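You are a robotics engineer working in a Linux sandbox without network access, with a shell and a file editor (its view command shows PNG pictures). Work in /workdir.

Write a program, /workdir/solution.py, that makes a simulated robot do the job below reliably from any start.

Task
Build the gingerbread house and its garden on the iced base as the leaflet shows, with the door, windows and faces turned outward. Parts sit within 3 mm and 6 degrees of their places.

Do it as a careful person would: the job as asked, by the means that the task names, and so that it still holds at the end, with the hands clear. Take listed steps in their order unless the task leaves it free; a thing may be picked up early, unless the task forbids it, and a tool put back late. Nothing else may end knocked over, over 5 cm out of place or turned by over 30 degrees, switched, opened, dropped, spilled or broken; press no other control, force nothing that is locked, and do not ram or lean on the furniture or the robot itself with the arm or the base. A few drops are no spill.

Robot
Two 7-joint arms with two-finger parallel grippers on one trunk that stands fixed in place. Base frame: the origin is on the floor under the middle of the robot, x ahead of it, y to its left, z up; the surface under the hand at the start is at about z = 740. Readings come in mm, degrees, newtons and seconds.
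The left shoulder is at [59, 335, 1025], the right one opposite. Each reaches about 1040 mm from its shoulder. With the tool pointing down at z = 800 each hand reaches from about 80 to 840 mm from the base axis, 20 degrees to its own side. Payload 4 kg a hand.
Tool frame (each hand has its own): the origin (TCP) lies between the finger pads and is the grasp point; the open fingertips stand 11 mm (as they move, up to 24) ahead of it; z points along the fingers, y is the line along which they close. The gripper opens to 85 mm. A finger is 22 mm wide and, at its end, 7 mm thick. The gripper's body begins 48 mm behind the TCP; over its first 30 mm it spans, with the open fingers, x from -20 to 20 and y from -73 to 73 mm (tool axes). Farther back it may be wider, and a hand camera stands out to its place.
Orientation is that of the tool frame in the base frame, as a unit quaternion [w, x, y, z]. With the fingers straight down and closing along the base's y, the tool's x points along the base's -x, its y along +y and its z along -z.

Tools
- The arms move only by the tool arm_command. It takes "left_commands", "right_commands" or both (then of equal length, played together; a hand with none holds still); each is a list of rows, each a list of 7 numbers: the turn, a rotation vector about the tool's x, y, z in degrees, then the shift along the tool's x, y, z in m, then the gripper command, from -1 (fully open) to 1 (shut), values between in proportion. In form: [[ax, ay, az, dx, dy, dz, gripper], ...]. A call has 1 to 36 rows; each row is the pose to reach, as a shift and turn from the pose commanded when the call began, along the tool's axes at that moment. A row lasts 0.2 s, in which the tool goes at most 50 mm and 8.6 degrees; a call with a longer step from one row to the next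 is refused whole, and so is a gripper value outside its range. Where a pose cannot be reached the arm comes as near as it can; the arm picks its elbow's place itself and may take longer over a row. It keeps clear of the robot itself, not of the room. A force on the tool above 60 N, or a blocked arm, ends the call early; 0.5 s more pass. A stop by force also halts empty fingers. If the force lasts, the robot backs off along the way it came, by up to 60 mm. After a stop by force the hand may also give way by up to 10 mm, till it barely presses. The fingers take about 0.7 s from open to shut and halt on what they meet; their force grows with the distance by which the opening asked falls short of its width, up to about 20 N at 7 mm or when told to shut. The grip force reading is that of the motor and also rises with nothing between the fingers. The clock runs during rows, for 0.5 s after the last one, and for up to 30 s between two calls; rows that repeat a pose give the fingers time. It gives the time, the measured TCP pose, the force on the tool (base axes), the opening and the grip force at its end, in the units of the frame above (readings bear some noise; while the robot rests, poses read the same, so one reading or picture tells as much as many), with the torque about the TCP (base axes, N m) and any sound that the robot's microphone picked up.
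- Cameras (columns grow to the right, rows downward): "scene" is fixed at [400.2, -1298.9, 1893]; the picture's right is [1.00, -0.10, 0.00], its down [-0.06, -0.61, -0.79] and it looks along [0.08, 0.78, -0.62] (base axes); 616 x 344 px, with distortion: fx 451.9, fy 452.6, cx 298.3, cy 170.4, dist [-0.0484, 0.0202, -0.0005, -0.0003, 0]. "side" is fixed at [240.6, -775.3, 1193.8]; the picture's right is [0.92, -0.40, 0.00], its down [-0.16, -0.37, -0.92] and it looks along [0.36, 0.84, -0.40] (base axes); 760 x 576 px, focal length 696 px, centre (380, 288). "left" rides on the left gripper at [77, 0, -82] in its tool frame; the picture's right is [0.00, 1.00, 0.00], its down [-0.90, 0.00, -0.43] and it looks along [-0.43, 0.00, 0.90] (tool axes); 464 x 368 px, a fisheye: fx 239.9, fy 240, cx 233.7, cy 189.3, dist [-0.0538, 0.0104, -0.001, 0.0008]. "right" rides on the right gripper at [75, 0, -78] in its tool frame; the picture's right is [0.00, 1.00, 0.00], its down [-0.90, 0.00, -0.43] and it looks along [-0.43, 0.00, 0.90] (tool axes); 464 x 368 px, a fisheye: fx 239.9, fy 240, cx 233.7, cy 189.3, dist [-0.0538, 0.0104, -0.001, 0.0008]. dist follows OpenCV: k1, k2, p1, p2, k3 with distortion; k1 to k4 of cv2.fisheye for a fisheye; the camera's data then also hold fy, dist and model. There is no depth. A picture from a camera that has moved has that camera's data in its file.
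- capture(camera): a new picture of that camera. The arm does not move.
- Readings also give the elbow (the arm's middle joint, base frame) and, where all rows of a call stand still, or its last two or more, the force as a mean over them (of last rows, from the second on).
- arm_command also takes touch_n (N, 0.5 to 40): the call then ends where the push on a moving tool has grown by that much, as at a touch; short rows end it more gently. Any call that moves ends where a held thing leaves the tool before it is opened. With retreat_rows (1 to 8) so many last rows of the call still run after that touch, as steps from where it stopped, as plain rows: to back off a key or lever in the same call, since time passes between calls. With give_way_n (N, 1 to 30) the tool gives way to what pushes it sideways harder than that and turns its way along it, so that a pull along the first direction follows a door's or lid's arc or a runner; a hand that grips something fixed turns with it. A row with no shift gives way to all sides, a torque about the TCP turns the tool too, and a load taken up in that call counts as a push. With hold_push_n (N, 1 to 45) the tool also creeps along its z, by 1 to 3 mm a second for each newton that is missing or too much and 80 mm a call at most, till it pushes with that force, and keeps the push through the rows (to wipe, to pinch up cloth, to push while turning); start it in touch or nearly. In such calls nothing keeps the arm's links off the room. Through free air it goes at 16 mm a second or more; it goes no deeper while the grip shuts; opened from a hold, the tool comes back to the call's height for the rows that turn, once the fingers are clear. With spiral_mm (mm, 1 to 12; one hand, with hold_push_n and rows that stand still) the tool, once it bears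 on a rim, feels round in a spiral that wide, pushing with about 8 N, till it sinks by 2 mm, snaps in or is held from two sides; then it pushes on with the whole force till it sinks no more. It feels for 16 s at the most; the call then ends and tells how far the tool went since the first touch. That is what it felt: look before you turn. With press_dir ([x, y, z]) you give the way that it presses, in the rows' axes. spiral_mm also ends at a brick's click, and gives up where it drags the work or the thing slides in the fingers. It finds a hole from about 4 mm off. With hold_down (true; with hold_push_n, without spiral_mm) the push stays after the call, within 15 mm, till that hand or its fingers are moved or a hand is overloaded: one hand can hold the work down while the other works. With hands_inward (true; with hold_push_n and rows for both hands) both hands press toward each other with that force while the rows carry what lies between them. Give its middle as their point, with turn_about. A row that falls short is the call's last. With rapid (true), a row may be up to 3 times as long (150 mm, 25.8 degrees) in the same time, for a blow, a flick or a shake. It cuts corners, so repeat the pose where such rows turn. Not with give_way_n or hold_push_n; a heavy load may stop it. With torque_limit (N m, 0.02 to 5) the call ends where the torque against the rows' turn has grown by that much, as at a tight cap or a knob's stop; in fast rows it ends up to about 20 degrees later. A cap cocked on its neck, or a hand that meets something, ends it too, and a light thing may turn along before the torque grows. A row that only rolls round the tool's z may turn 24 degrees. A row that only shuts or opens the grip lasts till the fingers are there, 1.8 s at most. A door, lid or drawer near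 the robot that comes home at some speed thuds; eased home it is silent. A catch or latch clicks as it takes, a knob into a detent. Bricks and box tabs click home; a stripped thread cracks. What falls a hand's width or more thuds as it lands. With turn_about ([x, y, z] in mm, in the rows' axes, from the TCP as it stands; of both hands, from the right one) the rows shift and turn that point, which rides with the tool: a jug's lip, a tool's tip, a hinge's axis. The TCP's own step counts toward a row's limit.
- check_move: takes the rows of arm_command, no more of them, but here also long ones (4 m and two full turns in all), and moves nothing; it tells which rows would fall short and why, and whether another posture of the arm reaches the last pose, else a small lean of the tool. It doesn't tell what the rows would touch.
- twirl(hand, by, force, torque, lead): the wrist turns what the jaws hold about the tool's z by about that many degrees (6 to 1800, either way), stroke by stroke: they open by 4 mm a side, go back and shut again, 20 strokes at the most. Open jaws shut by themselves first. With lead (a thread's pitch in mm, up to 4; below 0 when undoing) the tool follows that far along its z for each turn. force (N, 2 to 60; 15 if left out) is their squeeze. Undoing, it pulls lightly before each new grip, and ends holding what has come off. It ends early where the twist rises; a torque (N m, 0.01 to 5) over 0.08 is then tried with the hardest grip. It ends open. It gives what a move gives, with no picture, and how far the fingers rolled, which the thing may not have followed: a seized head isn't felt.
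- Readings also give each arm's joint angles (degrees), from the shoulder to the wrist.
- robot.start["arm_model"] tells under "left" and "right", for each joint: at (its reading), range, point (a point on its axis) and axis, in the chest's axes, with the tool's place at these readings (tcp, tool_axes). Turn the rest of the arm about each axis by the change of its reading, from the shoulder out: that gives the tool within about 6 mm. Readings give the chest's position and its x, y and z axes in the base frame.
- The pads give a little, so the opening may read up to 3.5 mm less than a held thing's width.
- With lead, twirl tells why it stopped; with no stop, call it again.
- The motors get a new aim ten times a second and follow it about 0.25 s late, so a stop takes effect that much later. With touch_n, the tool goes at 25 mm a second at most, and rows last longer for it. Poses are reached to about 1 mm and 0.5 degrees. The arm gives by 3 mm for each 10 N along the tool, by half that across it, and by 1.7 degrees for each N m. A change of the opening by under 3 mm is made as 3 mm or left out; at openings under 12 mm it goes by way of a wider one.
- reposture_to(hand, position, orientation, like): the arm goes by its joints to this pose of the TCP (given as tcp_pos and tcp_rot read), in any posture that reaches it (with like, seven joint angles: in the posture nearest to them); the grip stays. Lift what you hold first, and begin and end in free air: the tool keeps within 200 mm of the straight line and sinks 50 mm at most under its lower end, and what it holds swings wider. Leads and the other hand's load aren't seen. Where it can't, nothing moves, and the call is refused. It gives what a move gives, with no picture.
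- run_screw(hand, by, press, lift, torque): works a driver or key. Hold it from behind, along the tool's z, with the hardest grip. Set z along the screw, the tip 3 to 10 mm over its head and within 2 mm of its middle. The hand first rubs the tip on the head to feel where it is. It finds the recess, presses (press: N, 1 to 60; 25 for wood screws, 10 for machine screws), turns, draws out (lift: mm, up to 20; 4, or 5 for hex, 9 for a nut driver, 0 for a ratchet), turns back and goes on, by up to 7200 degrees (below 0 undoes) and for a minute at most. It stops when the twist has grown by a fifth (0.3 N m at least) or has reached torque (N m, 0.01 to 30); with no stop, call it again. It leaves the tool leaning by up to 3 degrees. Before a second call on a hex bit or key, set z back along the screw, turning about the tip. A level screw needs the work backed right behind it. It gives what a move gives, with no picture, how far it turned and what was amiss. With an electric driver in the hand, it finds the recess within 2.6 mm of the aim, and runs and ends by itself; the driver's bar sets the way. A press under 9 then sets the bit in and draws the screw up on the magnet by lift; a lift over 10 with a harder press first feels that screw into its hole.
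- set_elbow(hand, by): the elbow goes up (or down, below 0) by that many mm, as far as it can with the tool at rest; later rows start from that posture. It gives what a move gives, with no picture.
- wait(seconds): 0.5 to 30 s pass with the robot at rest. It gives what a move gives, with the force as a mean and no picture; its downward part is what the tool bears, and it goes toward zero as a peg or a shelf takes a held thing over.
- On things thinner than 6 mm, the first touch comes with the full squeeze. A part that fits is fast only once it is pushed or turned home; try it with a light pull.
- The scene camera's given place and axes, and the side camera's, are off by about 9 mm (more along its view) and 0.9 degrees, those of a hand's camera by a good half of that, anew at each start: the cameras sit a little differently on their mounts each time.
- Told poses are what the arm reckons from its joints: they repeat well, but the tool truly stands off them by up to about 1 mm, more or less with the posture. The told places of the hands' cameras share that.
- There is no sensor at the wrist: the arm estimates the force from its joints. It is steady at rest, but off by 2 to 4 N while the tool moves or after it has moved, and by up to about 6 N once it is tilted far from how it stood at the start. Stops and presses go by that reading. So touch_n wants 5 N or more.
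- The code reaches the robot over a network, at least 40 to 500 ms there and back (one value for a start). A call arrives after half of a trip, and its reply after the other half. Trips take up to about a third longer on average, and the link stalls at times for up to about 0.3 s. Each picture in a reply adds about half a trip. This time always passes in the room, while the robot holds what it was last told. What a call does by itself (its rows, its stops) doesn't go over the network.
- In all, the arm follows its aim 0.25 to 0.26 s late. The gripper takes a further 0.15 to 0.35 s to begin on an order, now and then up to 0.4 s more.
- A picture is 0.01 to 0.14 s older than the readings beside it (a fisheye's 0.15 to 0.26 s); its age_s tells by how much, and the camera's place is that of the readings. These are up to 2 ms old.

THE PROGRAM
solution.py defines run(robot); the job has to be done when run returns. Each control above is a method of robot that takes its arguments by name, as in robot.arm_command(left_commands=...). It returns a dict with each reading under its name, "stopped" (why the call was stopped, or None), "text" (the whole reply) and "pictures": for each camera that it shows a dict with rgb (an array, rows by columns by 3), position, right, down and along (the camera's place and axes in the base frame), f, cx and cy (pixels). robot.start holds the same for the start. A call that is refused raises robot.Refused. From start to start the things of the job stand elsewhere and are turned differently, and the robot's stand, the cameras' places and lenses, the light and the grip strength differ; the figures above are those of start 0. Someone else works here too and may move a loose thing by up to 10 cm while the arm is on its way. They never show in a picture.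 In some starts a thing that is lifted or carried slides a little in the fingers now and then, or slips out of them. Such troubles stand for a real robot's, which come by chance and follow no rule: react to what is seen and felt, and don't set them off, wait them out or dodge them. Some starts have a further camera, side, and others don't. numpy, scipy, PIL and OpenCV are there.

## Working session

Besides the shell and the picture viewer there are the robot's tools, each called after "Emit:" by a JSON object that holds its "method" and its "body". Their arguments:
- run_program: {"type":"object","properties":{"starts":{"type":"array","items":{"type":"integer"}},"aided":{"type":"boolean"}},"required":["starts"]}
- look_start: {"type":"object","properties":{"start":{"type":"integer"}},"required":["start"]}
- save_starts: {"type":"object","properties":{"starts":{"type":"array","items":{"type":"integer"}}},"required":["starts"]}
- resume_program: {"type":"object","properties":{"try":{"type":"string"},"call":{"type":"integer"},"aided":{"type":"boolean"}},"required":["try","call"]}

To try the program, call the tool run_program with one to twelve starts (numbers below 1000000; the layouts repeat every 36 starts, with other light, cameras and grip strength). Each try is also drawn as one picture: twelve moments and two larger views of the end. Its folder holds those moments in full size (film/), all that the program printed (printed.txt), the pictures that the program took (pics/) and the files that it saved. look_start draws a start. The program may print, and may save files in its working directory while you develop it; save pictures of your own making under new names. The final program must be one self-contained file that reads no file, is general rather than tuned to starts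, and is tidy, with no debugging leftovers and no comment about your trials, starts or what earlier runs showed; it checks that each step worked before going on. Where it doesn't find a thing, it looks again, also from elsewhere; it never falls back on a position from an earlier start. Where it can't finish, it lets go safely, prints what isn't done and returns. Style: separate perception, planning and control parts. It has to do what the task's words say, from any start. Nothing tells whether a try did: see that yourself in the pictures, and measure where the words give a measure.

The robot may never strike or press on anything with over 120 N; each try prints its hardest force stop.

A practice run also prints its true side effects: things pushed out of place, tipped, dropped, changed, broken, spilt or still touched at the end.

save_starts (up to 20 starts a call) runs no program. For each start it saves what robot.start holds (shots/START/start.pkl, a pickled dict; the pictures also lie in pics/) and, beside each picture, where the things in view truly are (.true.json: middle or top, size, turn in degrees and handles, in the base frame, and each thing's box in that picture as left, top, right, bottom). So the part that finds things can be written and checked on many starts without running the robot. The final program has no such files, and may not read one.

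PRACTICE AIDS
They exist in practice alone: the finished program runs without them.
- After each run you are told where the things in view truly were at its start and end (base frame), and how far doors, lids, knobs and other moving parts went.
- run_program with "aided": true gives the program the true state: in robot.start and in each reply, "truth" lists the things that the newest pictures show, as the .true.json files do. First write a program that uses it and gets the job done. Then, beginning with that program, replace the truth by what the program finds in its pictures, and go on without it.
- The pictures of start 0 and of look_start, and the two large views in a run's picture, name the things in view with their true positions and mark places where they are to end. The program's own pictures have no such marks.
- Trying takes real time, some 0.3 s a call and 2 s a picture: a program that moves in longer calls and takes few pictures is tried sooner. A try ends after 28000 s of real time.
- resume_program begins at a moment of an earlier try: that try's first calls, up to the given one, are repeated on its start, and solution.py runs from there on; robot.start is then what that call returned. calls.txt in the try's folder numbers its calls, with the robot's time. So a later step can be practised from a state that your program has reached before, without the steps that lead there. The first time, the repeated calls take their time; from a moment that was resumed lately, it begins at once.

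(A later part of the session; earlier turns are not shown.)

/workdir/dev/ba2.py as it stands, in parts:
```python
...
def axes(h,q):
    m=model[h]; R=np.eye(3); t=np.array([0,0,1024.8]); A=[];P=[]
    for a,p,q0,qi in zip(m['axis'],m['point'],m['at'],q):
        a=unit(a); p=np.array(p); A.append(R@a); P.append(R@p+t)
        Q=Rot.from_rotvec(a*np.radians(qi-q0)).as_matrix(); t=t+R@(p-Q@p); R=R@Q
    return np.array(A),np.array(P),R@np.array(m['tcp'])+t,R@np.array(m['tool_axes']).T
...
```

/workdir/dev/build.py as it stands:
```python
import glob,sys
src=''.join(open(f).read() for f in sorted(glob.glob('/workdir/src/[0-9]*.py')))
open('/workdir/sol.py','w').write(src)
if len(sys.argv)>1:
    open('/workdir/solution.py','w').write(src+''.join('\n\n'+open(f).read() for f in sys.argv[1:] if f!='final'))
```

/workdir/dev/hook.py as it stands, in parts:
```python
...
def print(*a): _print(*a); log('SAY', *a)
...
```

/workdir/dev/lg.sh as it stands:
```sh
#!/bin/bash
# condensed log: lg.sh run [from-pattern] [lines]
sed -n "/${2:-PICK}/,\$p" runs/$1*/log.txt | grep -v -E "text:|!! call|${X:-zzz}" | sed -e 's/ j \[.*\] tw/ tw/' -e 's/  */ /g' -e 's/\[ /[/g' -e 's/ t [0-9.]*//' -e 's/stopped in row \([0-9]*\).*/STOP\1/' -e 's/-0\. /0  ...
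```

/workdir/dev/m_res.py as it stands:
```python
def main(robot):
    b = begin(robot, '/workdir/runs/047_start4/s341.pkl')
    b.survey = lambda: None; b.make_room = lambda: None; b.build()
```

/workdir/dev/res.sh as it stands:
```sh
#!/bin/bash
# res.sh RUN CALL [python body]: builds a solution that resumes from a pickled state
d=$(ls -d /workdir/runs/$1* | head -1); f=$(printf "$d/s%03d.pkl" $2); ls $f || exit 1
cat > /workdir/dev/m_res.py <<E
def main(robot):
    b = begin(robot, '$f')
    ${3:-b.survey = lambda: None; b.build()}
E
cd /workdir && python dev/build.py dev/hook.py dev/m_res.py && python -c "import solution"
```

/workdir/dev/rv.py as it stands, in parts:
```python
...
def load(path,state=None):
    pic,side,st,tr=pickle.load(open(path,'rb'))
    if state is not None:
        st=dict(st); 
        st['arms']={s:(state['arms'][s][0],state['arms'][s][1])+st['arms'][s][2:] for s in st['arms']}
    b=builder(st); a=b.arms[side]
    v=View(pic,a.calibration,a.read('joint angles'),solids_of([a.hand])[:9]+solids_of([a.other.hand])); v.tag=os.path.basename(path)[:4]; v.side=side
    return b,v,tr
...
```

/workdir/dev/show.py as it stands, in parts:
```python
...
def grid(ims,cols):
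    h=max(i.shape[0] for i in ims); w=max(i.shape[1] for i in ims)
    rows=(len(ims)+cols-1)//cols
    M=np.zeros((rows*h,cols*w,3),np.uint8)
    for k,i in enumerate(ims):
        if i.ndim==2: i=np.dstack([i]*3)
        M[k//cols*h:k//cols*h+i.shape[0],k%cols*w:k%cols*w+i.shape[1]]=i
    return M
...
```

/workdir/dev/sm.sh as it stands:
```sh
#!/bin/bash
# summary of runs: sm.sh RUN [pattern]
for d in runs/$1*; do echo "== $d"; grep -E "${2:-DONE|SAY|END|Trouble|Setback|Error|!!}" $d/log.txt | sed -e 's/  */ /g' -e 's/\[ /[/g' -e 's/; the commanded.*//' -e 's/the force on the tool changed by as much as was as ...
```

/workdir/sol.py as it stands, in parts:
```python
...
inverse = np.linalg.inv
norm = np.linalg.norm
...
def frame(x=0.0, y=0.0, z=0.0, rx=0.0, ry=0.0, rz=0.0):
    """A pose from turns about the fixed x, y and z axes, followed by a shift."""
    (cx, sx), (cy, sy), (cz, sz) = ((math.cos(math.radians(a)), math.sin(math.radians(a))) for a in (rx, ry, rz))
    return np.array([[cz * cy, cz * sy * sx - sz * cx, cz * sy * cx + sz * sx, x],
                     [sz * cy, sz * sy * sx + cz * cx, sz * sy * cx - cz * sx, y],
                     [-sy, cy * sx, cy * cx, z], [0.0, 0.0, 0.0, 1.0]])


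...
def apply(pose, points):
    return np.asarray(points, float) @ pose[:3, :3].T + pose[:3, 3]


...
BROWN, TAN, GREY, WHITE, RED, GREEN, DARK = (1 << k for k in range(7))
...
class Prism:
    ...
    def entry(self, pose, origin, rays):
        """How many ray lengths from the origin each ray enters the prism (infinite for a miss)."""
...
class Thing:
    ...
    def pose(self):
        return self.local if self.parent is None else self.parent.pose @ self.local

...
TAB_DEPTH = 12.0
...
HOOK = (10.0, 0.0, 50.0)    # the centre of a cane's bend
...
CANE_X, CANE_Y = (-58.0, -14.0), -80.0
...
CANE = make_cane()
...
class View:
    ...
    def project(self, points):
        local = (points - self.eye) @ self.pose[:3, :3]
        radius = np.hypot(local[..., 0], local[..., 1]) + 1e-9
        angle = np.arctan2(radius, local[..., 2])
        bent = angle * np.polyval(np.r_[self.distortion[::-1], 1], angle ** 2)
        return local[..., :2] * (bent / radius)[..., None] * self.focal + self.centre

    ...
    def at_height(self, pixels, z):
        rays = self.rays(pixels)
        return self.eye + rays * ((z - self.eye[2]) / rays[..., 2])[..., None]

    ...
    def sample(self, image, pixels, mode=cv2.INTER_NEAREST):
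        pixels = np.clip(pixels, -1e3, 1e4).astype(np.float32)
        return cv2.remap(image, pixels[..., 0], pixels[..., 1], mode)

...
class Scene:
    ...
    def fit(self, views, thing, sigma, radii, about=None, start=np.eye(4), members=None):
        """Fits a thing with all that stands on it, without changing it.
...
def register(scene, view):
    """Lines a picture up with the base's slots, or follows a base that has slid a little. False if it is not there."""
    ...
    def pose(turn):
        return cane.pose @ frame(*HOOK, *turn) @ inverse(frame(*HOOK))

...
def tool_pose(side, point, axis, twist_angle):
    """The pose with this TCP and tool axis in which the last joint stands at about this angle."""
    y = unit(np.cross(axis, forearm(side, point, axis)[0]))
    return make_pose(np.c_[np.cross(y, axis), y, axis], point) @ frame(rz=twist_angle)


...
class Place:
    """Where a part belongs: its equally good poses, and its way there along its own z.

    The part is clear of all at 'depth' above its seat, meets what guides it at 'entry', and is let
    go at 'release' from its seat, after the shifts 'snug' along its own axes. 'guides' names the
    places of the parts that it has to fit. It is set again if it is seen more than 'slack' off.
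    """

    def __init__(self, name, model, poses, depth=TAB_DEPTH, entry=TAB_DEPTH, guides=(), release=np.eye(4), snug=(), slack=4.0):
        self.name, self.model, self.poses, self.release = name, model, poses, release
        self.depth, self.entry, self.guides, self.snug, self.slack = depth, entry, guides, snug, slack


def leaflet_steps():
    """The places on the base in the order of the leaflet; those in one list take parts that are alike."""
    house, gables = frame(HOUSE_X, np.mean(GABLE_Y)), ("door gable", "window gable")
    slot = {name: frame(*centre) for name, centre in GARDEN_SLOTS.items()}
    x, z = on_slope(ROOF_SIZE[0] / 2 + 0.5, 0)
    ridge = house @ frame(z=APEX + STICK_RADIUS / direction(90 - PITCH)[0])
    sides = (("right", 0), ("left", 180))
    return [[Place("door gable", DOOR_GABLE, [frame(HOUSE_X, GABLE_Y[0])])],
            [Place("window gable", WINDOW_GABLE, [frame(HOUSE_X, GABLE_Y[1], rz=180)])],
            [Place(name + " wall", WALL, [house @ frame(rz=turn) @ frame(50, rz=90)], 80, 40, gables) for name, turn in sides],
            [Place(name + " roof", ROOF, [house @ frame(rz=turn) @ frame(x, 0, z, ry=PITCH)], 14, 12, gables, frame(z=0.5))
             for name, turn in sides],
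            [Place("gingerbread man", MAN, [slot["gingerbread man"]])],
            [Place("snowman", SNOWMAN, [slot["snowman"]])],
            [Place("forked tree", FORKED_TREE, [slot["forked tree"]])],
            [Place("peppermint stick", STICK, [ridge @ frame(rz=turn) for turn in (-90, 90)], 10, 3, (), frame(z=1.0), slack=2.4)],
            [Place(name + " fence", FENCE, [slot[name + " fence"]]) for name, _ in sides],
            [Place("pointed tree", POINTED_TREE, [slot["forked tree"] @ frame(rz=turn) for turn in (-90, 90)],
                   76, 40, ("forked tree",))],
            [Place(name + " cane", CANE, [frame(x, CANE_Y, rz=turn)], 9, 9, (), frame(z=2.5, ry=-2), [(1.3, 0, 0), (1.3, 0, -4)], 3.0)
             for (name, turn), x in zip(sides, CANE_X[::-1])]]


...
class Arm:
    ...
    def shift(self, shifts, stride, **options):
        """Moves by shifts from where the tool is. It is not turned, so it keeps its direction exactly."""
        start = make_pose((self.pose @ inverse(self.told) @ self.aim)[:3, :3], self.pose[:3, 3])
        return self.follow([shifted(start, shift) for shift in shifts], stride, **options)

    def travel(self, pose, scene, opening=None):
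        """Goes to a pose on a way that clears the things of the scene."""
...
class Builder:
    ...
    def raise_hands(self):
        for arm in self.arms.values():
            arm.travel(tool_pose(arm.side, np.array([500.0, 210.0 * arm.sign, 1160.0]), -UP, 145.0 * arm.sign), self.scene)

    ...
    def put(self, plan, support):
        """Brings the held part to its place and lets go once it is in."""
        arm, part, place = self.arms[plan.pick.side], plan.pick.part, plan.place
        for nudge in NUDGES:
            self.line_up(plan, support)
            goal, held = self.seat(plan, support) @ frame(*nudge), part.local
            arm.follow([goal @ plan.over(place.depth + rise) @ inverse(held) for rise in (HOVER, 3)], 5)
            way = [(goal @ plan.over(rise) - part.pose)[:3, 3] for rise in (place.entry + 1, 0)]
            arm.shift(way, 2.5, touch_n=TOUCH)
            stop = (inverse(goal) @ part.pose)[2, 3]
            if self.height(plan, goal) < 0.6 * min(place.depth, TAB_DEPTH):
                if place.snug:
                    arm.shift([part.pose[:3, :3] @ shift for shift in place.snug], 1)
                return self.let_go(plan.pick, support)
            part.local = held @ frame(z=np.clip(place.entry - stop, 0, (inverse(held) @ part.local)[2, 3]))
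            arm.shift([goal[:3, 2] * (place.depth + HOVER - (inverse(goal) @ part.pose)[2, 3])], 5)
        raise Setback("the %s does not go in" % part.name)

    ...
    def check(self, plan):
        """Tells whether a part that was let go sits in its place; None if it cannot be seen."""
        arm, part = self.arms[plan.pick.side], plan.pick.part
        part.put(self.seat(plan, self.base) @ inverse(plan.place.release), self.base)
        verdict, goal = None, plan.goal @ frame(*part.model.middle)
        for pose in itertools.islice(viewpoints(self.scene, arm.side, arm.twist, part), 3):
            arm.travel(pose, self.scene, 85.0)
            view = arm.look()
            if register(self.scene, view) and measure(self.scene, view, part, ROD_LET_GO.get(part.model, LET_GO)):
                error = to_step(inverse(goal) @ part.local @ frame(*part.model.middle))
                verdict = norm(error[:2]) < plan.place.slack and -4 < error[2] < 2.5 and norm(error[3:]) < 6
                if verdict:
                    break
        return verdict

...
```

```bash
cd /workdir && W=170 dev/lg.sh 048 PICK 110
```

```text
PICK rear cane right call 341 cost 1.2 lean 0 hold [10.2 -6. 68.6 0 0 -90 ] cpu 1
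 move 342 right [754.02 -315.79 879.65] err [-0.99 0.2 0.37 -0.35 -0.29 0.01] F [1.0, -1.7, -0.6] w 40.8 0.1 tw -12 
 look v343 right
 fit garden rack 1 [0.93 0.51 0 0 0 0.06] 99/110
 fit rear cane 1 [-0.01 -0.07 -0.02 0.05 -0.33 2.09] 58/82
 move 344 right [754.51 -314.42 864.83] err [-0.04 -0.51 -0.49 0.04 0.14 0.14] F [-0.3, -0.2, 0.9] w 40.8 0.1 tw -13 
 move 345 right [753.47 -310.25 825.06] err [0.66 -0.02 0.39 0.04 0.14 0.14] F [0.8, -0.5, 0.8] w 40.8 0.0 tw -13 
 grip 346 right 24.5 27.3 4.0
 move 347 right [754.47 -311.58 839.49] err [-0.26 -0.53 0.37 0.04 -0.04 -0.34] F [1.1, -2.1, -1.5] w 27.3 4.2 tw -13 
PUT left cane call 347
 move 348 right [559.58 95.67 845.92] err [0.84 0.89 -0.51 0 -0.19 0.15] F [0.6, -0.7, 1.7] w 27.3 4.5 tw -45 
 look v349 right
 fit base 1 [0.06 -0.16 0 0 0 0 ] 47/61
 fit rear cane 1 [0.34 0.18 0.13 0 0 0.15] 46/65
 measured True rear cane true ndy cane [-0.4 -0.31 0.57] dyaw -2.4 tilt 2
 stem [-0.26 0 0.05 0 0.3 0 ] true ndy cane [-0.28 -0.31 0.57] dyaw -2.4 tilt 2
 move 350 right [559.62 96.25 839.04] err [0.25 0.07 0.09 -0.19 -0.04 -0.18] F [-0.3, 0.2, 2.7] w 27.3 4.5 tw -45 
 move 351 right [559.78 95.47 827.08] err [-0.62 -0.36 0.02 -0.14 -0.03 -0.13] F [-0.7, 0.6, 2.5] w 27.3 4.3 tw -45 
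 look v352 right
 fit rear cane 1 [0.06 -0.15 0.16 0.02 0.01 -0.01] 42/59
 measured True rear cane true ndy cane [0.28 0.42 -0.23] dyaw -1.9 tilt 2
 move 353 right [560.93 94.96 823.1 ] err [-0.05 -0.01 -1.04 0.07 -0.01 -0.09] F [-1.5, 0.2, 3.2] w 27.3 4.2 tw -45 
 grip 354 right 35 34.8 0.0
 move 355 right [559.12 94.64 873.11] err [0.07 0.65 0.25 -0.09 0.07 0.17] F [-0.1, -0.4, -2.3] w 34.8 0.0 tw -46 
 move 356 right [517.46 127.16 879.34] err [-0.12 0.18 -0.06 0.24 0.12 0.01] F [0.4, -1.4, 0.9] w 85.2 0.0 tw -45 
 look v357 right
 fit base 1 [0.04 -0.24 0 0 0 0 ] 36/88
 fit rear cane 1 [-0.04 -0.01 -0.03 0.57 4.38 -4.61] 57/70
 measured True rear cane true ndy cane [-0.19 0.71 0.67] dyaw 3.0 tilt 5
 move 358 right [597.39 40.35 914.65] err [1.18 1.25 0.9 -0.07 -0.13 -0.05] F [0.1, -1.7, -0.3] w 85.2 0.0 tw 45 
 look v359 right
 fit base 1 [0 0 0 0 0 0.] 0/0
 fit rear cane 1 [-0.01 -0.14 -0.04 2.97 2.13 -2.14] 45/60
 measured True rear cane true ndy cane [-1.25 2.61 0.97] dyaw 5.1 tilt 5
 move 360 right [552.63 117.88 890.54] err [0.7 -0.17 -1.05 -0.11 -0.06 -0.13] F [1.0, -0.7, 0.2] w 85.2 0.1 tw -0 
 look v361 right
 fit base 1 [-0.04 0.17 0 0 0 -0.01] 49/66
 fit rear cane 1 [-0.09 0.01 -0.03 -1.65 -1.38 5.05] 47/65
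 measured True rear cane true ndy cane [-0.35 0.98 0.82] dyaw 0.1 tilt 5
 DONE left cane est err [-0.15 -0.13 -0.09 2.08 4.94 -1.75] true ndy cane [1.8 -0.46 -0.21] dyaw -1.6 tilt 5
PICK front cane right call 361 cost 0.2 lean 0 hold [10.2 0 68.6 0 0 -90 ] cpu 4
 move 362 right [721.92 -325.04 879.65] err [-1.28 0.53 1.37 0.33 -0.09 0.03] F [1.8, -1.6, 0.6] w 40.8 0.1 tw -11 
 look v363 right
 fit garden rack 1 [0.23 -0.54 0 0 0 -0.22] 93/111
 fit front cane 1 [0.02 -0.01 -0.04 -0.76 0.49 2.19] 56/84
 move 364 right [722.66 -324.18 864.51] err [0.09 0.18 0.87 -0.32 0.05 0.18] F [1.1, -0.7, 0.4] w 40.8 0.0 tw -13 
 move 365 right [720.94 -319.61 824.81] err [0.03 -0.53 0.56 0.15 0 0.18] F [0.7, -1.5, 2.2] w 40.8 0.0 tw -12 
 grip 366 right 24.5 27.3 4.2
 move 367 right [697.27 -307.2 824.51] err [-0.68 -0.46 -0.23 0.27 -0.15 -0.43] F [1.0, -1.2, 0.2] w 27.3 4.2 tw 86 
 grip 368 right 35 34.8 0.2
 move 369 right [691.26 -309.11 874.18] err [0.33 0.16 -0.21 -0.25 0.07 0.08] F [-0.1, -0.4, 0.4] w 34.8 0.1 tw 86 
PICK front cane right call 369 cost 1.0 lean 0 hold [10.2 0 68.6 0 0 90 ] cpu 5
 move 371 right [690.8 -309.04 879.7 ] err [-0.31 -0.18 -0.11 0.03 0.07 0.12] F [1.8, -0.9, -0.2] w 40.8 0.0 tw -95 
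 look v372 right
 fit garden rack 1 [0.68 0.78 0 0 0 0.07] 89/89
 fit front cane 1 [0.12 0.04 -0.03 -0.91 0.73 -2.09] 55/75
 move 373 right [692.6 -310.56 864.44] err [-0.19 -0.27 0.14 -0.14 -0.04 0.19] F [-0.8, -0.1, 3.3] w 40.8 0.1 tw -94 
 move 374 right [697.73 -307.9 824.86] err [0.07 0.23 -0.12 -0.14 -0.04 0.18] F [-1.4, -1.0, 0.5] w 40.8 0.0 tw -93 
 grip 375 right 24.5 27.3 4.1
 move 376 right [696.18 -308.76 839.96] err [-0.34 0.35 0.08 0.41 -0.12 -0.02] F [0.2, -1.5, -1.4] w 27.3 3.9 tw -93 
PUT right cane call 376
 move 377 right [499.93 97.15 846.61] err [-0.04 -0.6 -0.92 -0.2 0.06 -0.04] F [-0.4, -1.4, 0.4] w 27.3 4.5 tw -42 
 look v378 right
 fit base 1 [-0.02 0.17 0 0 0 0 ] 11/61
 fit front cane 1 [-0.32 -0.52 0.02 0 0 0.05] 36/66
 measured True front cane true ndy cane [0.07 0.66 0.03] dyaw -0.6 tilt 2
 stem [0.52 0.79 -0.1 0.9 -0.6 0 ] true ndy cane [-0.18 0.29 0.02] dyaw -0.6 tilt 2
 move 379 right [500.35 96.18 839.64] err [0.13 -0.47 -0.19 0.04 -0.2 -0.03] F [1.9, -0.8, 1.8] w 27.3 4.0 tw -42 
 move 380 right [500.18 95.45 827.64] err [0.44 -0.18 -0.57 0.03 -0.14 -0.02] F [0.5, -1.0, 1.6] w 27.3 4.4 tw -42 
 look v381 right
 fit front cane 1 [-0.01 0.1 -0.47 -0.01 0 0 ] 40/58
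 measured True front cane true ndy cane [0.7 0.41 0.8 ] dyaw -0.6 tilt 1
 move 382 right [498.55 95.72 824.28] err [0.28 -0.15 -0.54 -0.06 -0.02 -0.01] F [0.4, -1.0, 3.0] w 27.3 4.5 tw -42 
 grip 383 right 35 34.8 0.0
 move 384 right [499.67 95.94 874. ] err [-0.19 -0.02 -0.08 0 0 0.01] F [-0.7, -1.2, -0.1] w 34.8 0.0 tw -43 
 move 385 right [471.53 139.59 879.33] err [-0.19 -0.75 -0.67 0.01 0.28 0.02] F [-1.4, -1.1, -0.4] w 85.2 0.0 tw -45 
 look v386 right
 fit base 1 [0.02 -0.16 0 0 0 0 ] 44/77
 fit front cane 1 [0.09 -0.08 -0.06 1.53 5.65 -0.21] 68/96
 measured True front cane true ndy cane [0.16 0.53 1.01] dyaw -0.4 tilt 5
 DONE right cane est err [0.09 -0.08 -0.06 1.53 5.65 -0.21] true ndy cane [2.88 -0.3 -0.21] dyaw -0.6 tilt 5
 move 388 left [500 210 1160.] err [-0.36 -0.75 -0.48 -0.22 -0.23 0 ] F [0.1, -1.0, 1.4] w 85.2 0.0 tw 145 
Traceback (most recent call last):
 File "solution.py", line 2073, in run
 try: main(robot)
 ~~~~^^^^^^^
 File "solution.py", line 2089, in main
 b.survey = lambda: None; b.make_room = lambda: None; b.build()
 ~~~~~~~^^
 File "solution.py", line 1973, in build
 self.raise_hands()
 ~~~~~~~~~~~~~~~~^^
 File "solution.py", line 1689, in raise_hands
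 arm.travel(tool_pose(arm.side, np.array([500.0, 210.0 * arm.sign, 1160.0]), -UP, 145.0 * arm.sign), self.scene)
 ~~~~~~~~~~^^^^^^^^^^^^^^^^^^^^^^^^^^^^^^^^^^^^^^^^^^^^^^^^^^^^^^^^^^^^^^^^^^^^^^^^^^^^^^^^^^^^^^^^^^^^^^^^^^^^^
 File "solution.py", line 1579, in travel
 way = route(self.side, self.pose, self.twist, pose, (self.opening, self.asked), self.load, cloud)
 File "solution.py", line 1083, in route
 raise Trouble("no clear way for the %s hand" % side)
<run_path>.Trouble: no clear way for the right hand

END sim 862.0 pics 11 cpu 10
```

```bash
cd /workdir && cat > /tmp/ed17.py <<'E'
from dev.ed import *
sub(6,'''        for arm in self.arms.values():
            arm.travel(tool_pose(arm.side, np.array([500.0, 210.0''','''        for arm in sorted(self.arms.values(), key=lambda arm: arm.sign * arm.pose[1, 3]):
            arm.travel(tool_pose(arm.side, np.array([500.0, 210.0''')
sub(4,'''It is set again if it is seen more than 'slack' off.''','''It is set again if it is seen off by more than 'slack' (mm, degrees).''')
sub(4,'snug=(), slack=4.0','snug=(), slack=(4.0, 6.0)')
sub(4,'slack=2.4','slack=(2.4, 6.0)')
sub(4,'''frame(z=2.5, ry=-2), [(1.3, 0, 0), (1.3, 0, -4)], 3.0)''','''frame(z=1.0), (), (4.0, 10.0))''')
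sub(6,'''                verdict = norm(error[:2]) < plan.place.slack and -4 < error[2] < 2.5 and norm(error[3:]) < 6
''','''                verdict = bool(np.less((norm(error[:2]), norm(error[3:])), plan.place.slack).all() and -4 < error[2] < 2.5)
''')
E
python /tmp/ed17.py && dev/res.sh 047 341 "b.survey = lambda: None; b.make_room = lambda: None; b.build()"
```

```text
/workdir/runs/047_start4/s341.pkl
```

Emit:
{"method": "resume_program", "body": {"try": "runs/047_start4", "call": 341, "aided": true}}

```text
start 4: the program ran to its end; ended at 894 s after 68 calls; force stops 0; side effects: none; picture: runs/049_start4/film.png
truly, at the start (base frame, mm): iced gingerbread base middle [507.0, 30.0, 754.0], turned -178.0 degrees; gingerbread wall middle [657.0, 327.0, 783.0], turned -86.0 degrees; gingerbread wall middle [705.0, 330.0, 783.0], turned -86.0 degrees; gingerbread door gable middle [753.0, 334.0, 813.0], turned -86.0 degrees; gingerbread window gable middle [801.0, 338.0, 813.0], turned -86.0 degrees; gingerbread fence middle [640.0, -193.0, 770.0], turned -75.0 degrees; gingerbread fence middle [667.0, -293.0, 770.0], turned -75.0 degrees; gingerbread man middle [698.0, -159.0, 787.0], turned -75.0 degrees; snowman cookie middle [717.0, -231.0, 781.0], turned -75.0 degrees; forked tree cookie middle [766.0, -159.0, 790.0], turned -75.0 degrees; pointed tree cookie middle [792.0, -260.0, 794.0], turned -75.0 degrees; gingerbread roof middle [498.0, 423.0, 753.0], turned -111.0 degrees; candy cane middle [719.0, -313.0, 784.0], turned -75.0 degrees; gingerbread roof middle [485.0, -286.0, 753.0], turned 146.0 degrees; candy cane middle [757.0, -303.0, 784.0], turned -75.0 degrees; peppermint stick middle [481.0, 163.0, 745.0],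 turned 153.0 degrees
truly, at the end (base frame, mm): iced gingerbread base middle [501.0, 15.0, 748.0], turned -174.0 degrees; gingerbread wall middle [485.0, -22.0, 793.0], turned -84.0 degrees; gingerbread wall middle [584.0, -11.0, 793.0], turned 96.0 degrees; gingerbread door gable middle [529.0, 33.0, 811.0], turned -174.0 degrees; gingerbread window gable middle [540.0, -66.0, 811.0], turned 6.0 degrees; gingerbread fence middle [599.0, 118.0, 768.0], turned -174.0 degrees; gingerbread fence middle [385.0, 96.0, 768.0], turned -174.0 degrees; gingerbread man middle [454.0, 83.0, 785.0], turned -174.0 degrees; snowman cookie middle [393.0, 40.0, 779.0], turned -174.0 degrees; forked tree cookie middle [402.0, -45.0, 788.0], turned -174.0 degrees; pointed tree cookie middle [402.0, -46.0, 804.0], turned -84.0 degrees; gingerbread roof middle [486.0, -22.0, 854.0], turned -174.0 degrees; candy cane middle [698.0, -334.0, 762.0], turned -176.0 degrees; gingerbread roof middle [583.0, -11.0, 854.0], turned 6.0 degrees; candy cane middle [563.0, 102.0, 782.0], turned 3.0 degrees; peppermint stick middle [535.0, -19.0, 884.0], turned -174.0 degrees
Setback: the right arm falls short.
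Setback: the front cane was not in its place.
Setback: the front cane was not in its place.
Setback: the front cane was not in its place.
Setback: the front cane was not in its place.
Setback: the front cane was not in its place.
Stopped: the front cane was not in its place. Not done: right cane.
```

```bash
cd /workdir && W=170 dev/sm.sh 049 "DONE|SAY|END|Trouble|measured|stem"
```

```text
== runs/049_start4
 measured True rear cane true ndy cane [0.39 0.33 -0.12] dyaw -1.5 tilt 1
 stem [-0.26 -0.26 0.05 -0.3 0.3 0. ] true ndy cane [0.51 0.46 -0.11] dyaw -1.5 tilt 1
 measured True rear cane true ndy cane [0.01 0.54 1.16] dyaw -1.8 tilt 1
 measured True rear cane true ndy cane [0.43 0.22 0.6 ] dyaw 1.8 tilt 5
 DONE left cane est err [-0.07 0.12 -0.07 -2.07 3.64 -4.45] true ndy cane [2.06 0.39 -0.21] dyaw -2.7 tilt 5
 measured True front cane true ndy cane [-0.48 0.11 0.42] dyaw -1.5 tilt 1
 stem [-0.26 -7.82 0.67 -9. 0.3 0.02] true ndy cane [-0.36 3.76 0.72] dyaw -1.5 tilt 1
 measured True front cane true ndy cane [0.15 5.51 1.03] dyaw -1.7 tilt 8
 stem [-6.61 -7.82 2.43 -8.99 7.78 0.61] true ndy cane [3.23 8.96 2.44] dyaw -1.7 tilt 8
 measured True front cane true ndy cane [4.73 9.41 2.59] dyaw -3.0 tilt 19
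 stem [-7.11 -7.82 2.61 -8.98 8.38 0.66] true ndy cane [7.78 12.46 5.27] dyaw -2.9 tilt 19
 measured False front cane true ndy cane [7.61 13.14 6.12] dyaw -5.2 tilt 27
 measured False front cane true ndy cane [7.08 13.49 6.17] dyaw -5.2 tilt 30
SAY Setback: the right arm falls short.
SAY Setback: the front cane was not in its place.
SAY Setback: the front cane was not in its place.
SAY Setback: the front cane was not in its place.
SAY Setback: the front cane was not in its place.
SAY Setback: the front cane was not in its place.
SAY Stopped: the front cane was not in its place. Not done: right cane.
END sim 894.2 pics 21 cpu 16
```

```bash
cd /workdir && W=170 dev/lg.sh 049 "PUT right" 16; cat dev/t47.py; python -m dev.t47 048:v378 049:$(grep -A2 "PUT right" runs/049*/log.txt | grep -o "v[0-9][0-9][0-9]" | head -1)
```

```text
PUT right cane call 371
 move 372 right [497.96 94.94 844.85] err [1.02 1.34 0.58 -0.23 0.04 0.15] F [0.2, -1.2, 0.8] w 27.3 4.3 tw -40 
 look v373 right
 fit base 1 [0.06 0.01 0 0 0 -0.01] 42/62
 fit front cane 1 [-0.35 -0.57 0.04 0 0 0.02] 39/65
 measured True front cane true ndy cane [-0.48 0.11 0.42] dyaw -1.5 tilt 1
 stem [-0.26 -7.82 0.67 -9. 0.3 0.02] true ndy cane [-0.36 3.76 0.72] dyaw -1.5 tilt 1
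 move 374 right [498.29 98.29 844.64] err [0.23 -0.48 -0.2 -0.24 -0.05 0.16] F [-0.3, -1.0, 0.0] w 27.3 4.2 tw -37 
 look v375 right
 fit base 1 [0.05 -0.03 0 0 0 -0.01] 48/64
 fit front cane 1 [2.06 0.48 0.09 0 0 -0.08] 55/79
 measured True front cane true ndy cane [0.15 5.51 1.03] dyaw -1.7 tilt 8
 stem [-6.61 -7.82 2.43 -8.99 7.78 0.61] true ndy cane [3.23 8.96 2.44] dyaw -1.7 tilt 8
 move 376 right [500.3 99.42 844.49] err [-0.47 -0.01 0.42 0.18 0.01 -0.04] F [-0.7, -0.8, -0.7] w 27.3 4.2 tw -44 
 look v377 right
 fit base 1 [0.03 -0.26 0 0 0 0 ] 59/75
from dev.rv import *
import sys
def tru(b,tr,t):
    c=apply(t.pose,(11,0,26.5)); x=min(tr,key=lambda x:norm(np.array(x['centre'])-c))
    return t.pose[:3,:3].T@(np.array(x['centre'])-c),x['tilt'],round((x['yaw']-heading(t.pose)+90)%180-90,1)
ims=[]
for a in sys.argv[1:]:
    r,tag=a.split(':'); tag=int(tag)
    b,v,tr=load('runs/%s/v%03d.pkl'%(r,tag)); a=b.arms[v.side]; t=a.load
    register(b.scene,v)
    f=b.scene.fit([v],t,(4,1,.3,.01,.01,.5),(10,6,3,2),a.pose@frame(z=12)); t.correct(f.change); p0=t.pose; t0=time.time()
    measure_stem(b.scene,v,t)
    print(r,tag,f.step,f.hits,f.count,to_step(inverse(p0)@t.pose)[3:],'true',*(tru(b,tr,t) if tr else ()),round(slant(t.pose),1),time.time()-t0)
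    S=8;H=30; im=up(v.rgb.astype(np.uint8),S); c=(v.project(apply(t.pose,(0,0,0)))*S).astype(int)
    g=np.stack(np.meshgrid(np.arange(c[0]-H*S,c[0]+H*S),np.arange(c[1]-H*S,c[1]+H*S)),-1)
    M=np.isfinite(CANE.solids[0].entry(t.pose,v.eye,v.rays((g.reshape(-1,2)+.5)/S-.5))).reshape(g.shape[:2])
    im=im[c[1]-H*S:c[1]+H*S,c[0]-H*S:c[0]+H*S].copy(); cs,_=cv2.findContours(np.uint8(M),cv2.RETR_LIST,cv2.CHAIN_APPROX_NONE); cv2.drawContours(im,cs,-1,(0,255,255),1)
    for x in CANE_X:
        for p in v.project(apply(b.base.pose,[(*q,0) for q in circle(x,CANE_Y,5.55)])): cv2.circle(im,tuple(((p+.5)*S-c+H*S).astype(int)),2,(0,255,0),-1)
    ims.append(im)
sv('a',grid(ims,min(4,len(ims))))Traceback (most recent call last):
  File "<frozen runpy>", line 203, in _run_module_as_main
  File "<frozen runpy>", line 88, in _run_code
  File "/workdir/dev/t47.py", line 8, in <module>
    r,tag=a.split(':'); tag=int(tag)
                            ~~~^^^^^
ValueError: invalid literal for int() with base 10: 'v378'
```

View /workdir/v/a.png

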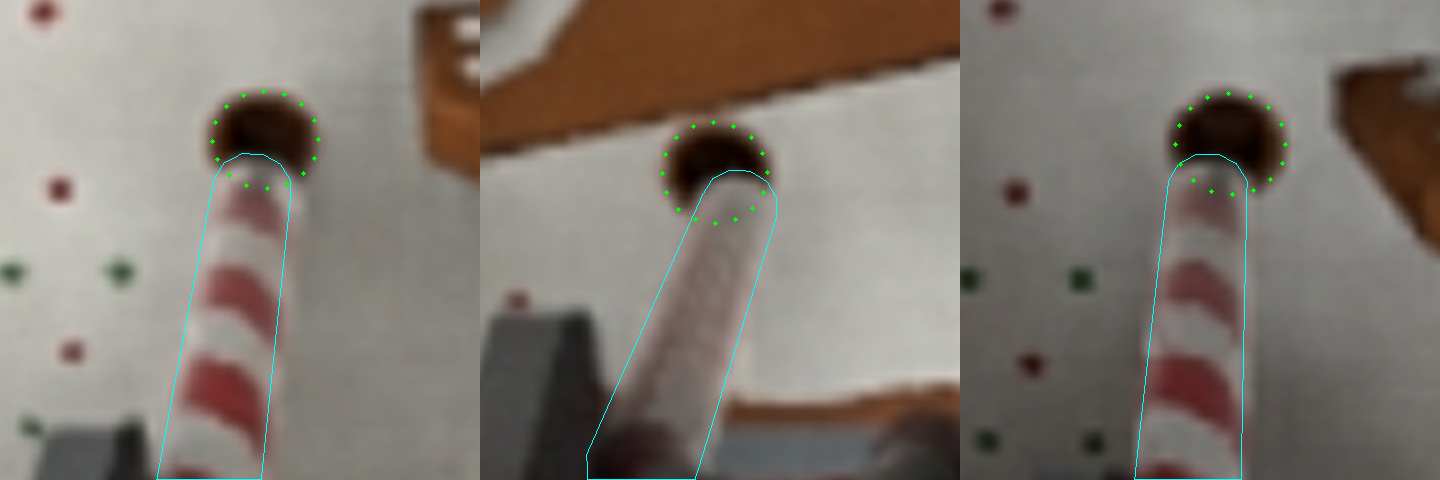

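```bash
cd /workdir && python -m dev.t47 048_start4:378 049_start4:373 049_start4:375
```

```text
048_start4 378 [-0.31 -0.52  0.02 -0.    0.    0.04] 36 66 [ 0.9 -0.6  0. ] true [-0.44  0.14 -0.29] 2 -0.6 2.5 0.5663294792175293
049_start4 373 [-0.35 -0.57  0.04 -0.    0.    0.02] 39 65 [-9.    0.3   0.02] true [0.12 3.58 0.41] 1 -1.5 9.1 0.45876169204711914
049_start4 375 [ 2.06  0.49  0.09 -0.   -0.   -0.08] 56 79 [-8.99  7.19  0.57] true [3.48 8.77 2.25] 8 -1.7 11.6 0.5495903491973877
```

View /workdir/v/a.png

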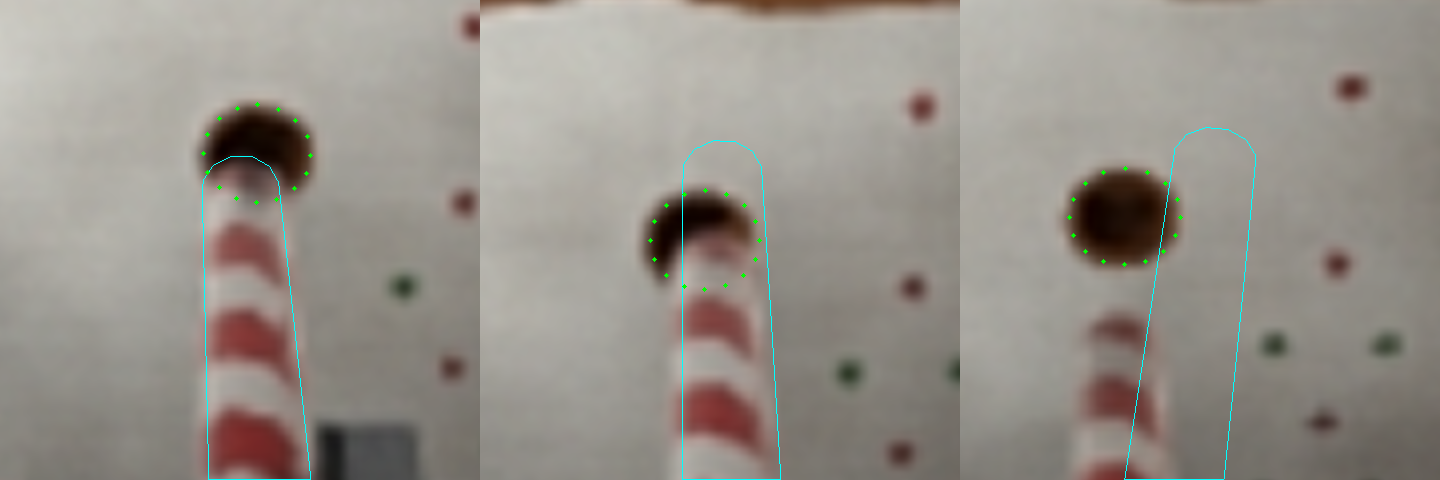

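```bash
cd /workdir && cat > dev/t48.py <<'E'
from dev.rv import *
import sys
ims=[]
for a in sys.argv[1:]:
    r,tag=a.split(':'); tag=int(tag)
    b,v,tr=load('runs/%s/v%03d.pkl'%(r,tag)); a=b.arms[v.side]; cane=a.load; view=v; scene=b.scene
    register(b.scene,v)
    base = scene["base"].pose
    pixels = view.project(apply(cane.pose, (0, 0, -TAB_DEPTH))).round() + np.mgrid[-22:23, -22:23].reshape(2, -1).T
    ground = apply(inverse(base), view.at_height(pixels, base[2, 3]))
    over_hole = np.min([norm(ground - (x, CANE_Y, 0), axis=1) for x in CANE_X], axis=0) < 5
    red, green, _ = (view.sample(view.rgb, pixels[None])[0] / view.calibration.table_colour).T
    lab=view.sample(view.labels, pixels[None])[0]
    dark, rays = lab & (BROWN | DARK) > 0, view.rays(pixels)
    evidence = np.where(over_hole, 1 - 2.0 * dark, ~dark * np.clip(8 * (red - green) / (red + green + 0.01) - 0.1, -0.1, 0.3))
    print(v.calibration.table_colour, np.unique(lab[over_hole],return_counts=True))
    def pose(turn): return cane.pose @ frame(*HOOK, *turn) @ inverse(frame(*HOOK))
    print([ (t,round(evidence[np.isfinite(CANE.solids[0].entry(pose((t,0)), view.eye, rays))].sum())) for t in range(-9,10,3)])
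    ims.append(up(np.uint8(np.dstack([evidence.reshape(45,45).T*127+127]*3)),8))
sv('a',grid(ims,3))
E
python -m dev.t48 048_start4:378 049_start4:373 049_start4:375 | sed 's/np.//g'
```

```text
[120. 125. 130.] (array([ 1,  2,  4, 16, 64], dtype=uint8), array([64,  2, 12, 24,  4]))
[(-9, 57), (-6, 50), (-3, 45), (0, 81), (3, 77), (6, 54), (9, 42)]
[120. 125. 130.] (array([ 1,  2,  4,  8, 16], dtype=uint8), array([44,  6, 29,  4, 25]))
[(-9, 118), (-6, 112), (-3, 101), (0, 103), (3, 83), (6, 56), (9, 43)]
[120. 125. 130.] (array([1, 2], dtype=uint8), array([96, 10]))
[(-9, -1), (-6, -10), (-3, 4), (0, 40), (3, 58), (6, 54), (9, 45)]
```

View /workdir/v/a.png

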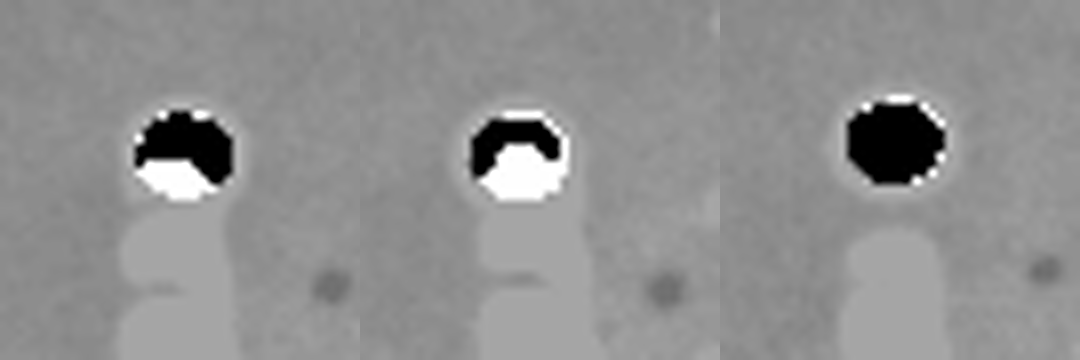

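```bash
cd /workdir && cat > /tmp/ed18.py <<'E'
from dev.ed import *
sub(3,'''    red, green, _ = (view.sample(view.rgb, pixels[None])[0] / view.calibration.table_colour).T
    dark, rays = view.sample(view.labels, pixels[None])[0] & (BROWN | DARK) > 0, view.rays(pixels)
    evidence = np.where(over_hole, 1 - 2.0 * dark, ~dark * np.clip(8 * (red - green) / (red + green + 0.01) - 0.1, -0.1, 0.3))
''','''    red, green, _ = view.sample(view.rgb, pixels[None])[0].T
    dark, rays = view.sample(view.labels, pixels[None])[0] & (BROWN | DARK | TAN) > 0, view.rays(pixels)
    pink = (red - green) / (red + green + 1)
    evidence = np.where(over_hole, 1 - 2.0 * dark, np.clip(8 * ~dark * (pink - np.median(pink[~dark])) - 0.15, -0.15, 0.3))
''')
sub(3,"axis=1) for x in CANE_X], axis=0) < 5\n","axis=1) for x in CANE_X], axis=0) < 4.8\n")
sub(4,''', after the shifts 'snug' along its own axes. 'guides' names the
    places of the parts that it has to fit. It is set again if it is seen off by more than 'slack' (mm, degrees).''','''. 'guides' names the places of the parts that it has to fit. It is
    set again if it is seen off by more than 'slack' (mm, degrees).''')
sub(4,'snug=(), slack=(4.0, 6.0)','slack=(4.0, 6.0)')
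sub(4,'self.depth, self.entry, self.guides, self.snug, self.slack = depth, entry, guides, snug, slack','self.depth, self.entry, self.guides, self.slack = depth, entry, guides, slack')
sub(4,'frame(z=1.0), (), (4.0, 10.0))','frame(z=1.0), (4.0, 10.0))')
sub(4,'frame(z=1.0), slack=(2.4, 6.0)','frame(z=1.0), (2.4, 6.0)')
sub(6,'''                if place.snug:
                    arm.shift([part.pose[:3, :3] @ shift for shift in place.snug], 1)
''','')
E
python /tmp/ed18.py; python dev/build.py; for r in 038 044_start4 047 048 049; do d=$(ls -d runs/$r* | head -1); grep -A3 "PUT.*cane" $d/log.txt | grep -o "v[0-9][0-9][0-9]" | sed "s/v/$(basename $d):/"; done | tr '\n' ' ' > /tmp/l; cat /tmp/l; echo; python -m dev.t47 $(cat /tmp/l) 049_start4:375 038_start57:$(grep -A12 "PUT.*cane" runs/038*/log.txt | grep -o "v[0-9][0-9][0-9]" | sed -n 2p | tr -d v); python -c "
import cv2; im=cv2.imread('v/a.png'); cv2.imwrite('v/a.png',cv2.resize(im,None,fx=.7,fy=.7,interpolation=cv2.INTER_AREA))"
```

```text
038_start57:291 044_start4:328 044_start4:347 047_start4:349 048_start4:349 048_start4:378 049_start4:349 049_start4:373 
038_start57 291 [ 1.35  1.32  0.06  0.   -0.    0.  ] 50 70 [-0.6   2.7   0.01] true [-0.56 -1.45  0.46] 2 0.6 2.8 0.39054083824157715
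044_start4 328 [ 1.22  0.52  0.11 -0.    0.   -0.01] 42 65 [-0.6  0.3  0. ] true [-1.7  -0.1  -0.61] 2 0.4 1.7 0.4067654609680176
044_start4 347 [ 0.71  0.46  0.04  0.   -0.   -0.07] 33 50 [-0.3  -2.1  -0.01] true [0.3  0.04 0.54] 4 0.3 4.2 0.5777676105499268
047_start4 349 [ 0.02 -0.05  0.1  -0.    0.    0.06] 41 66 [ 0.6 -0.6  0. ] true [-1.91 -0.17 -0.13] 3 -0.8 2.7 0.5683398246765137
048_start4 349 [ 0.34  0.17  0.13  0.   -0.    0.15] 46 65 [-0.   0.3  0. ] true [-2.15 -0.14  0.31] 2 -2.4 1.7 0.5387141704559326
048_start4 378 [-0.31 -0.52  0.02 -0.    0.    0.04] 36 66 [ 0.9 -0.6  0. ] true [-0.44  0.14 -0.29] 2 -0.6 2.5 0.4920330047607422
049_start4 349 [ 0.28  0.23  0.1   0.   -0.    0.05] 43 65 [-0.3  0.6  0. ] true [-1.25  0.63 -0.41] 1 -1.5 0.8 0.40593624114990234
049_start4 373 [-0.35 -0.57  0.04 -0.    0.    0.02] 39 65 [ 0.3 -0.6  0. ] true [-0.25 -0.19  0.12] 1 -1.5 0.4 0.43915796279907227
049_start4 375 [ 2.06  0.49  0.09 -0.   -0.   -0.08] 56 79 [ 9.   -0.3   0.02] true [0.52 1.71 0.19] 8 -1.7 9.0 0.41939806938171387
038_start57 294 [ 1.27  1.6   0.12  0.   -0.    0.08] 37 57 [-0.9   0.9   0.01] true [-0.03 -1.85  0.12] 1 -0.3 1.5 0.5218033790588379
```

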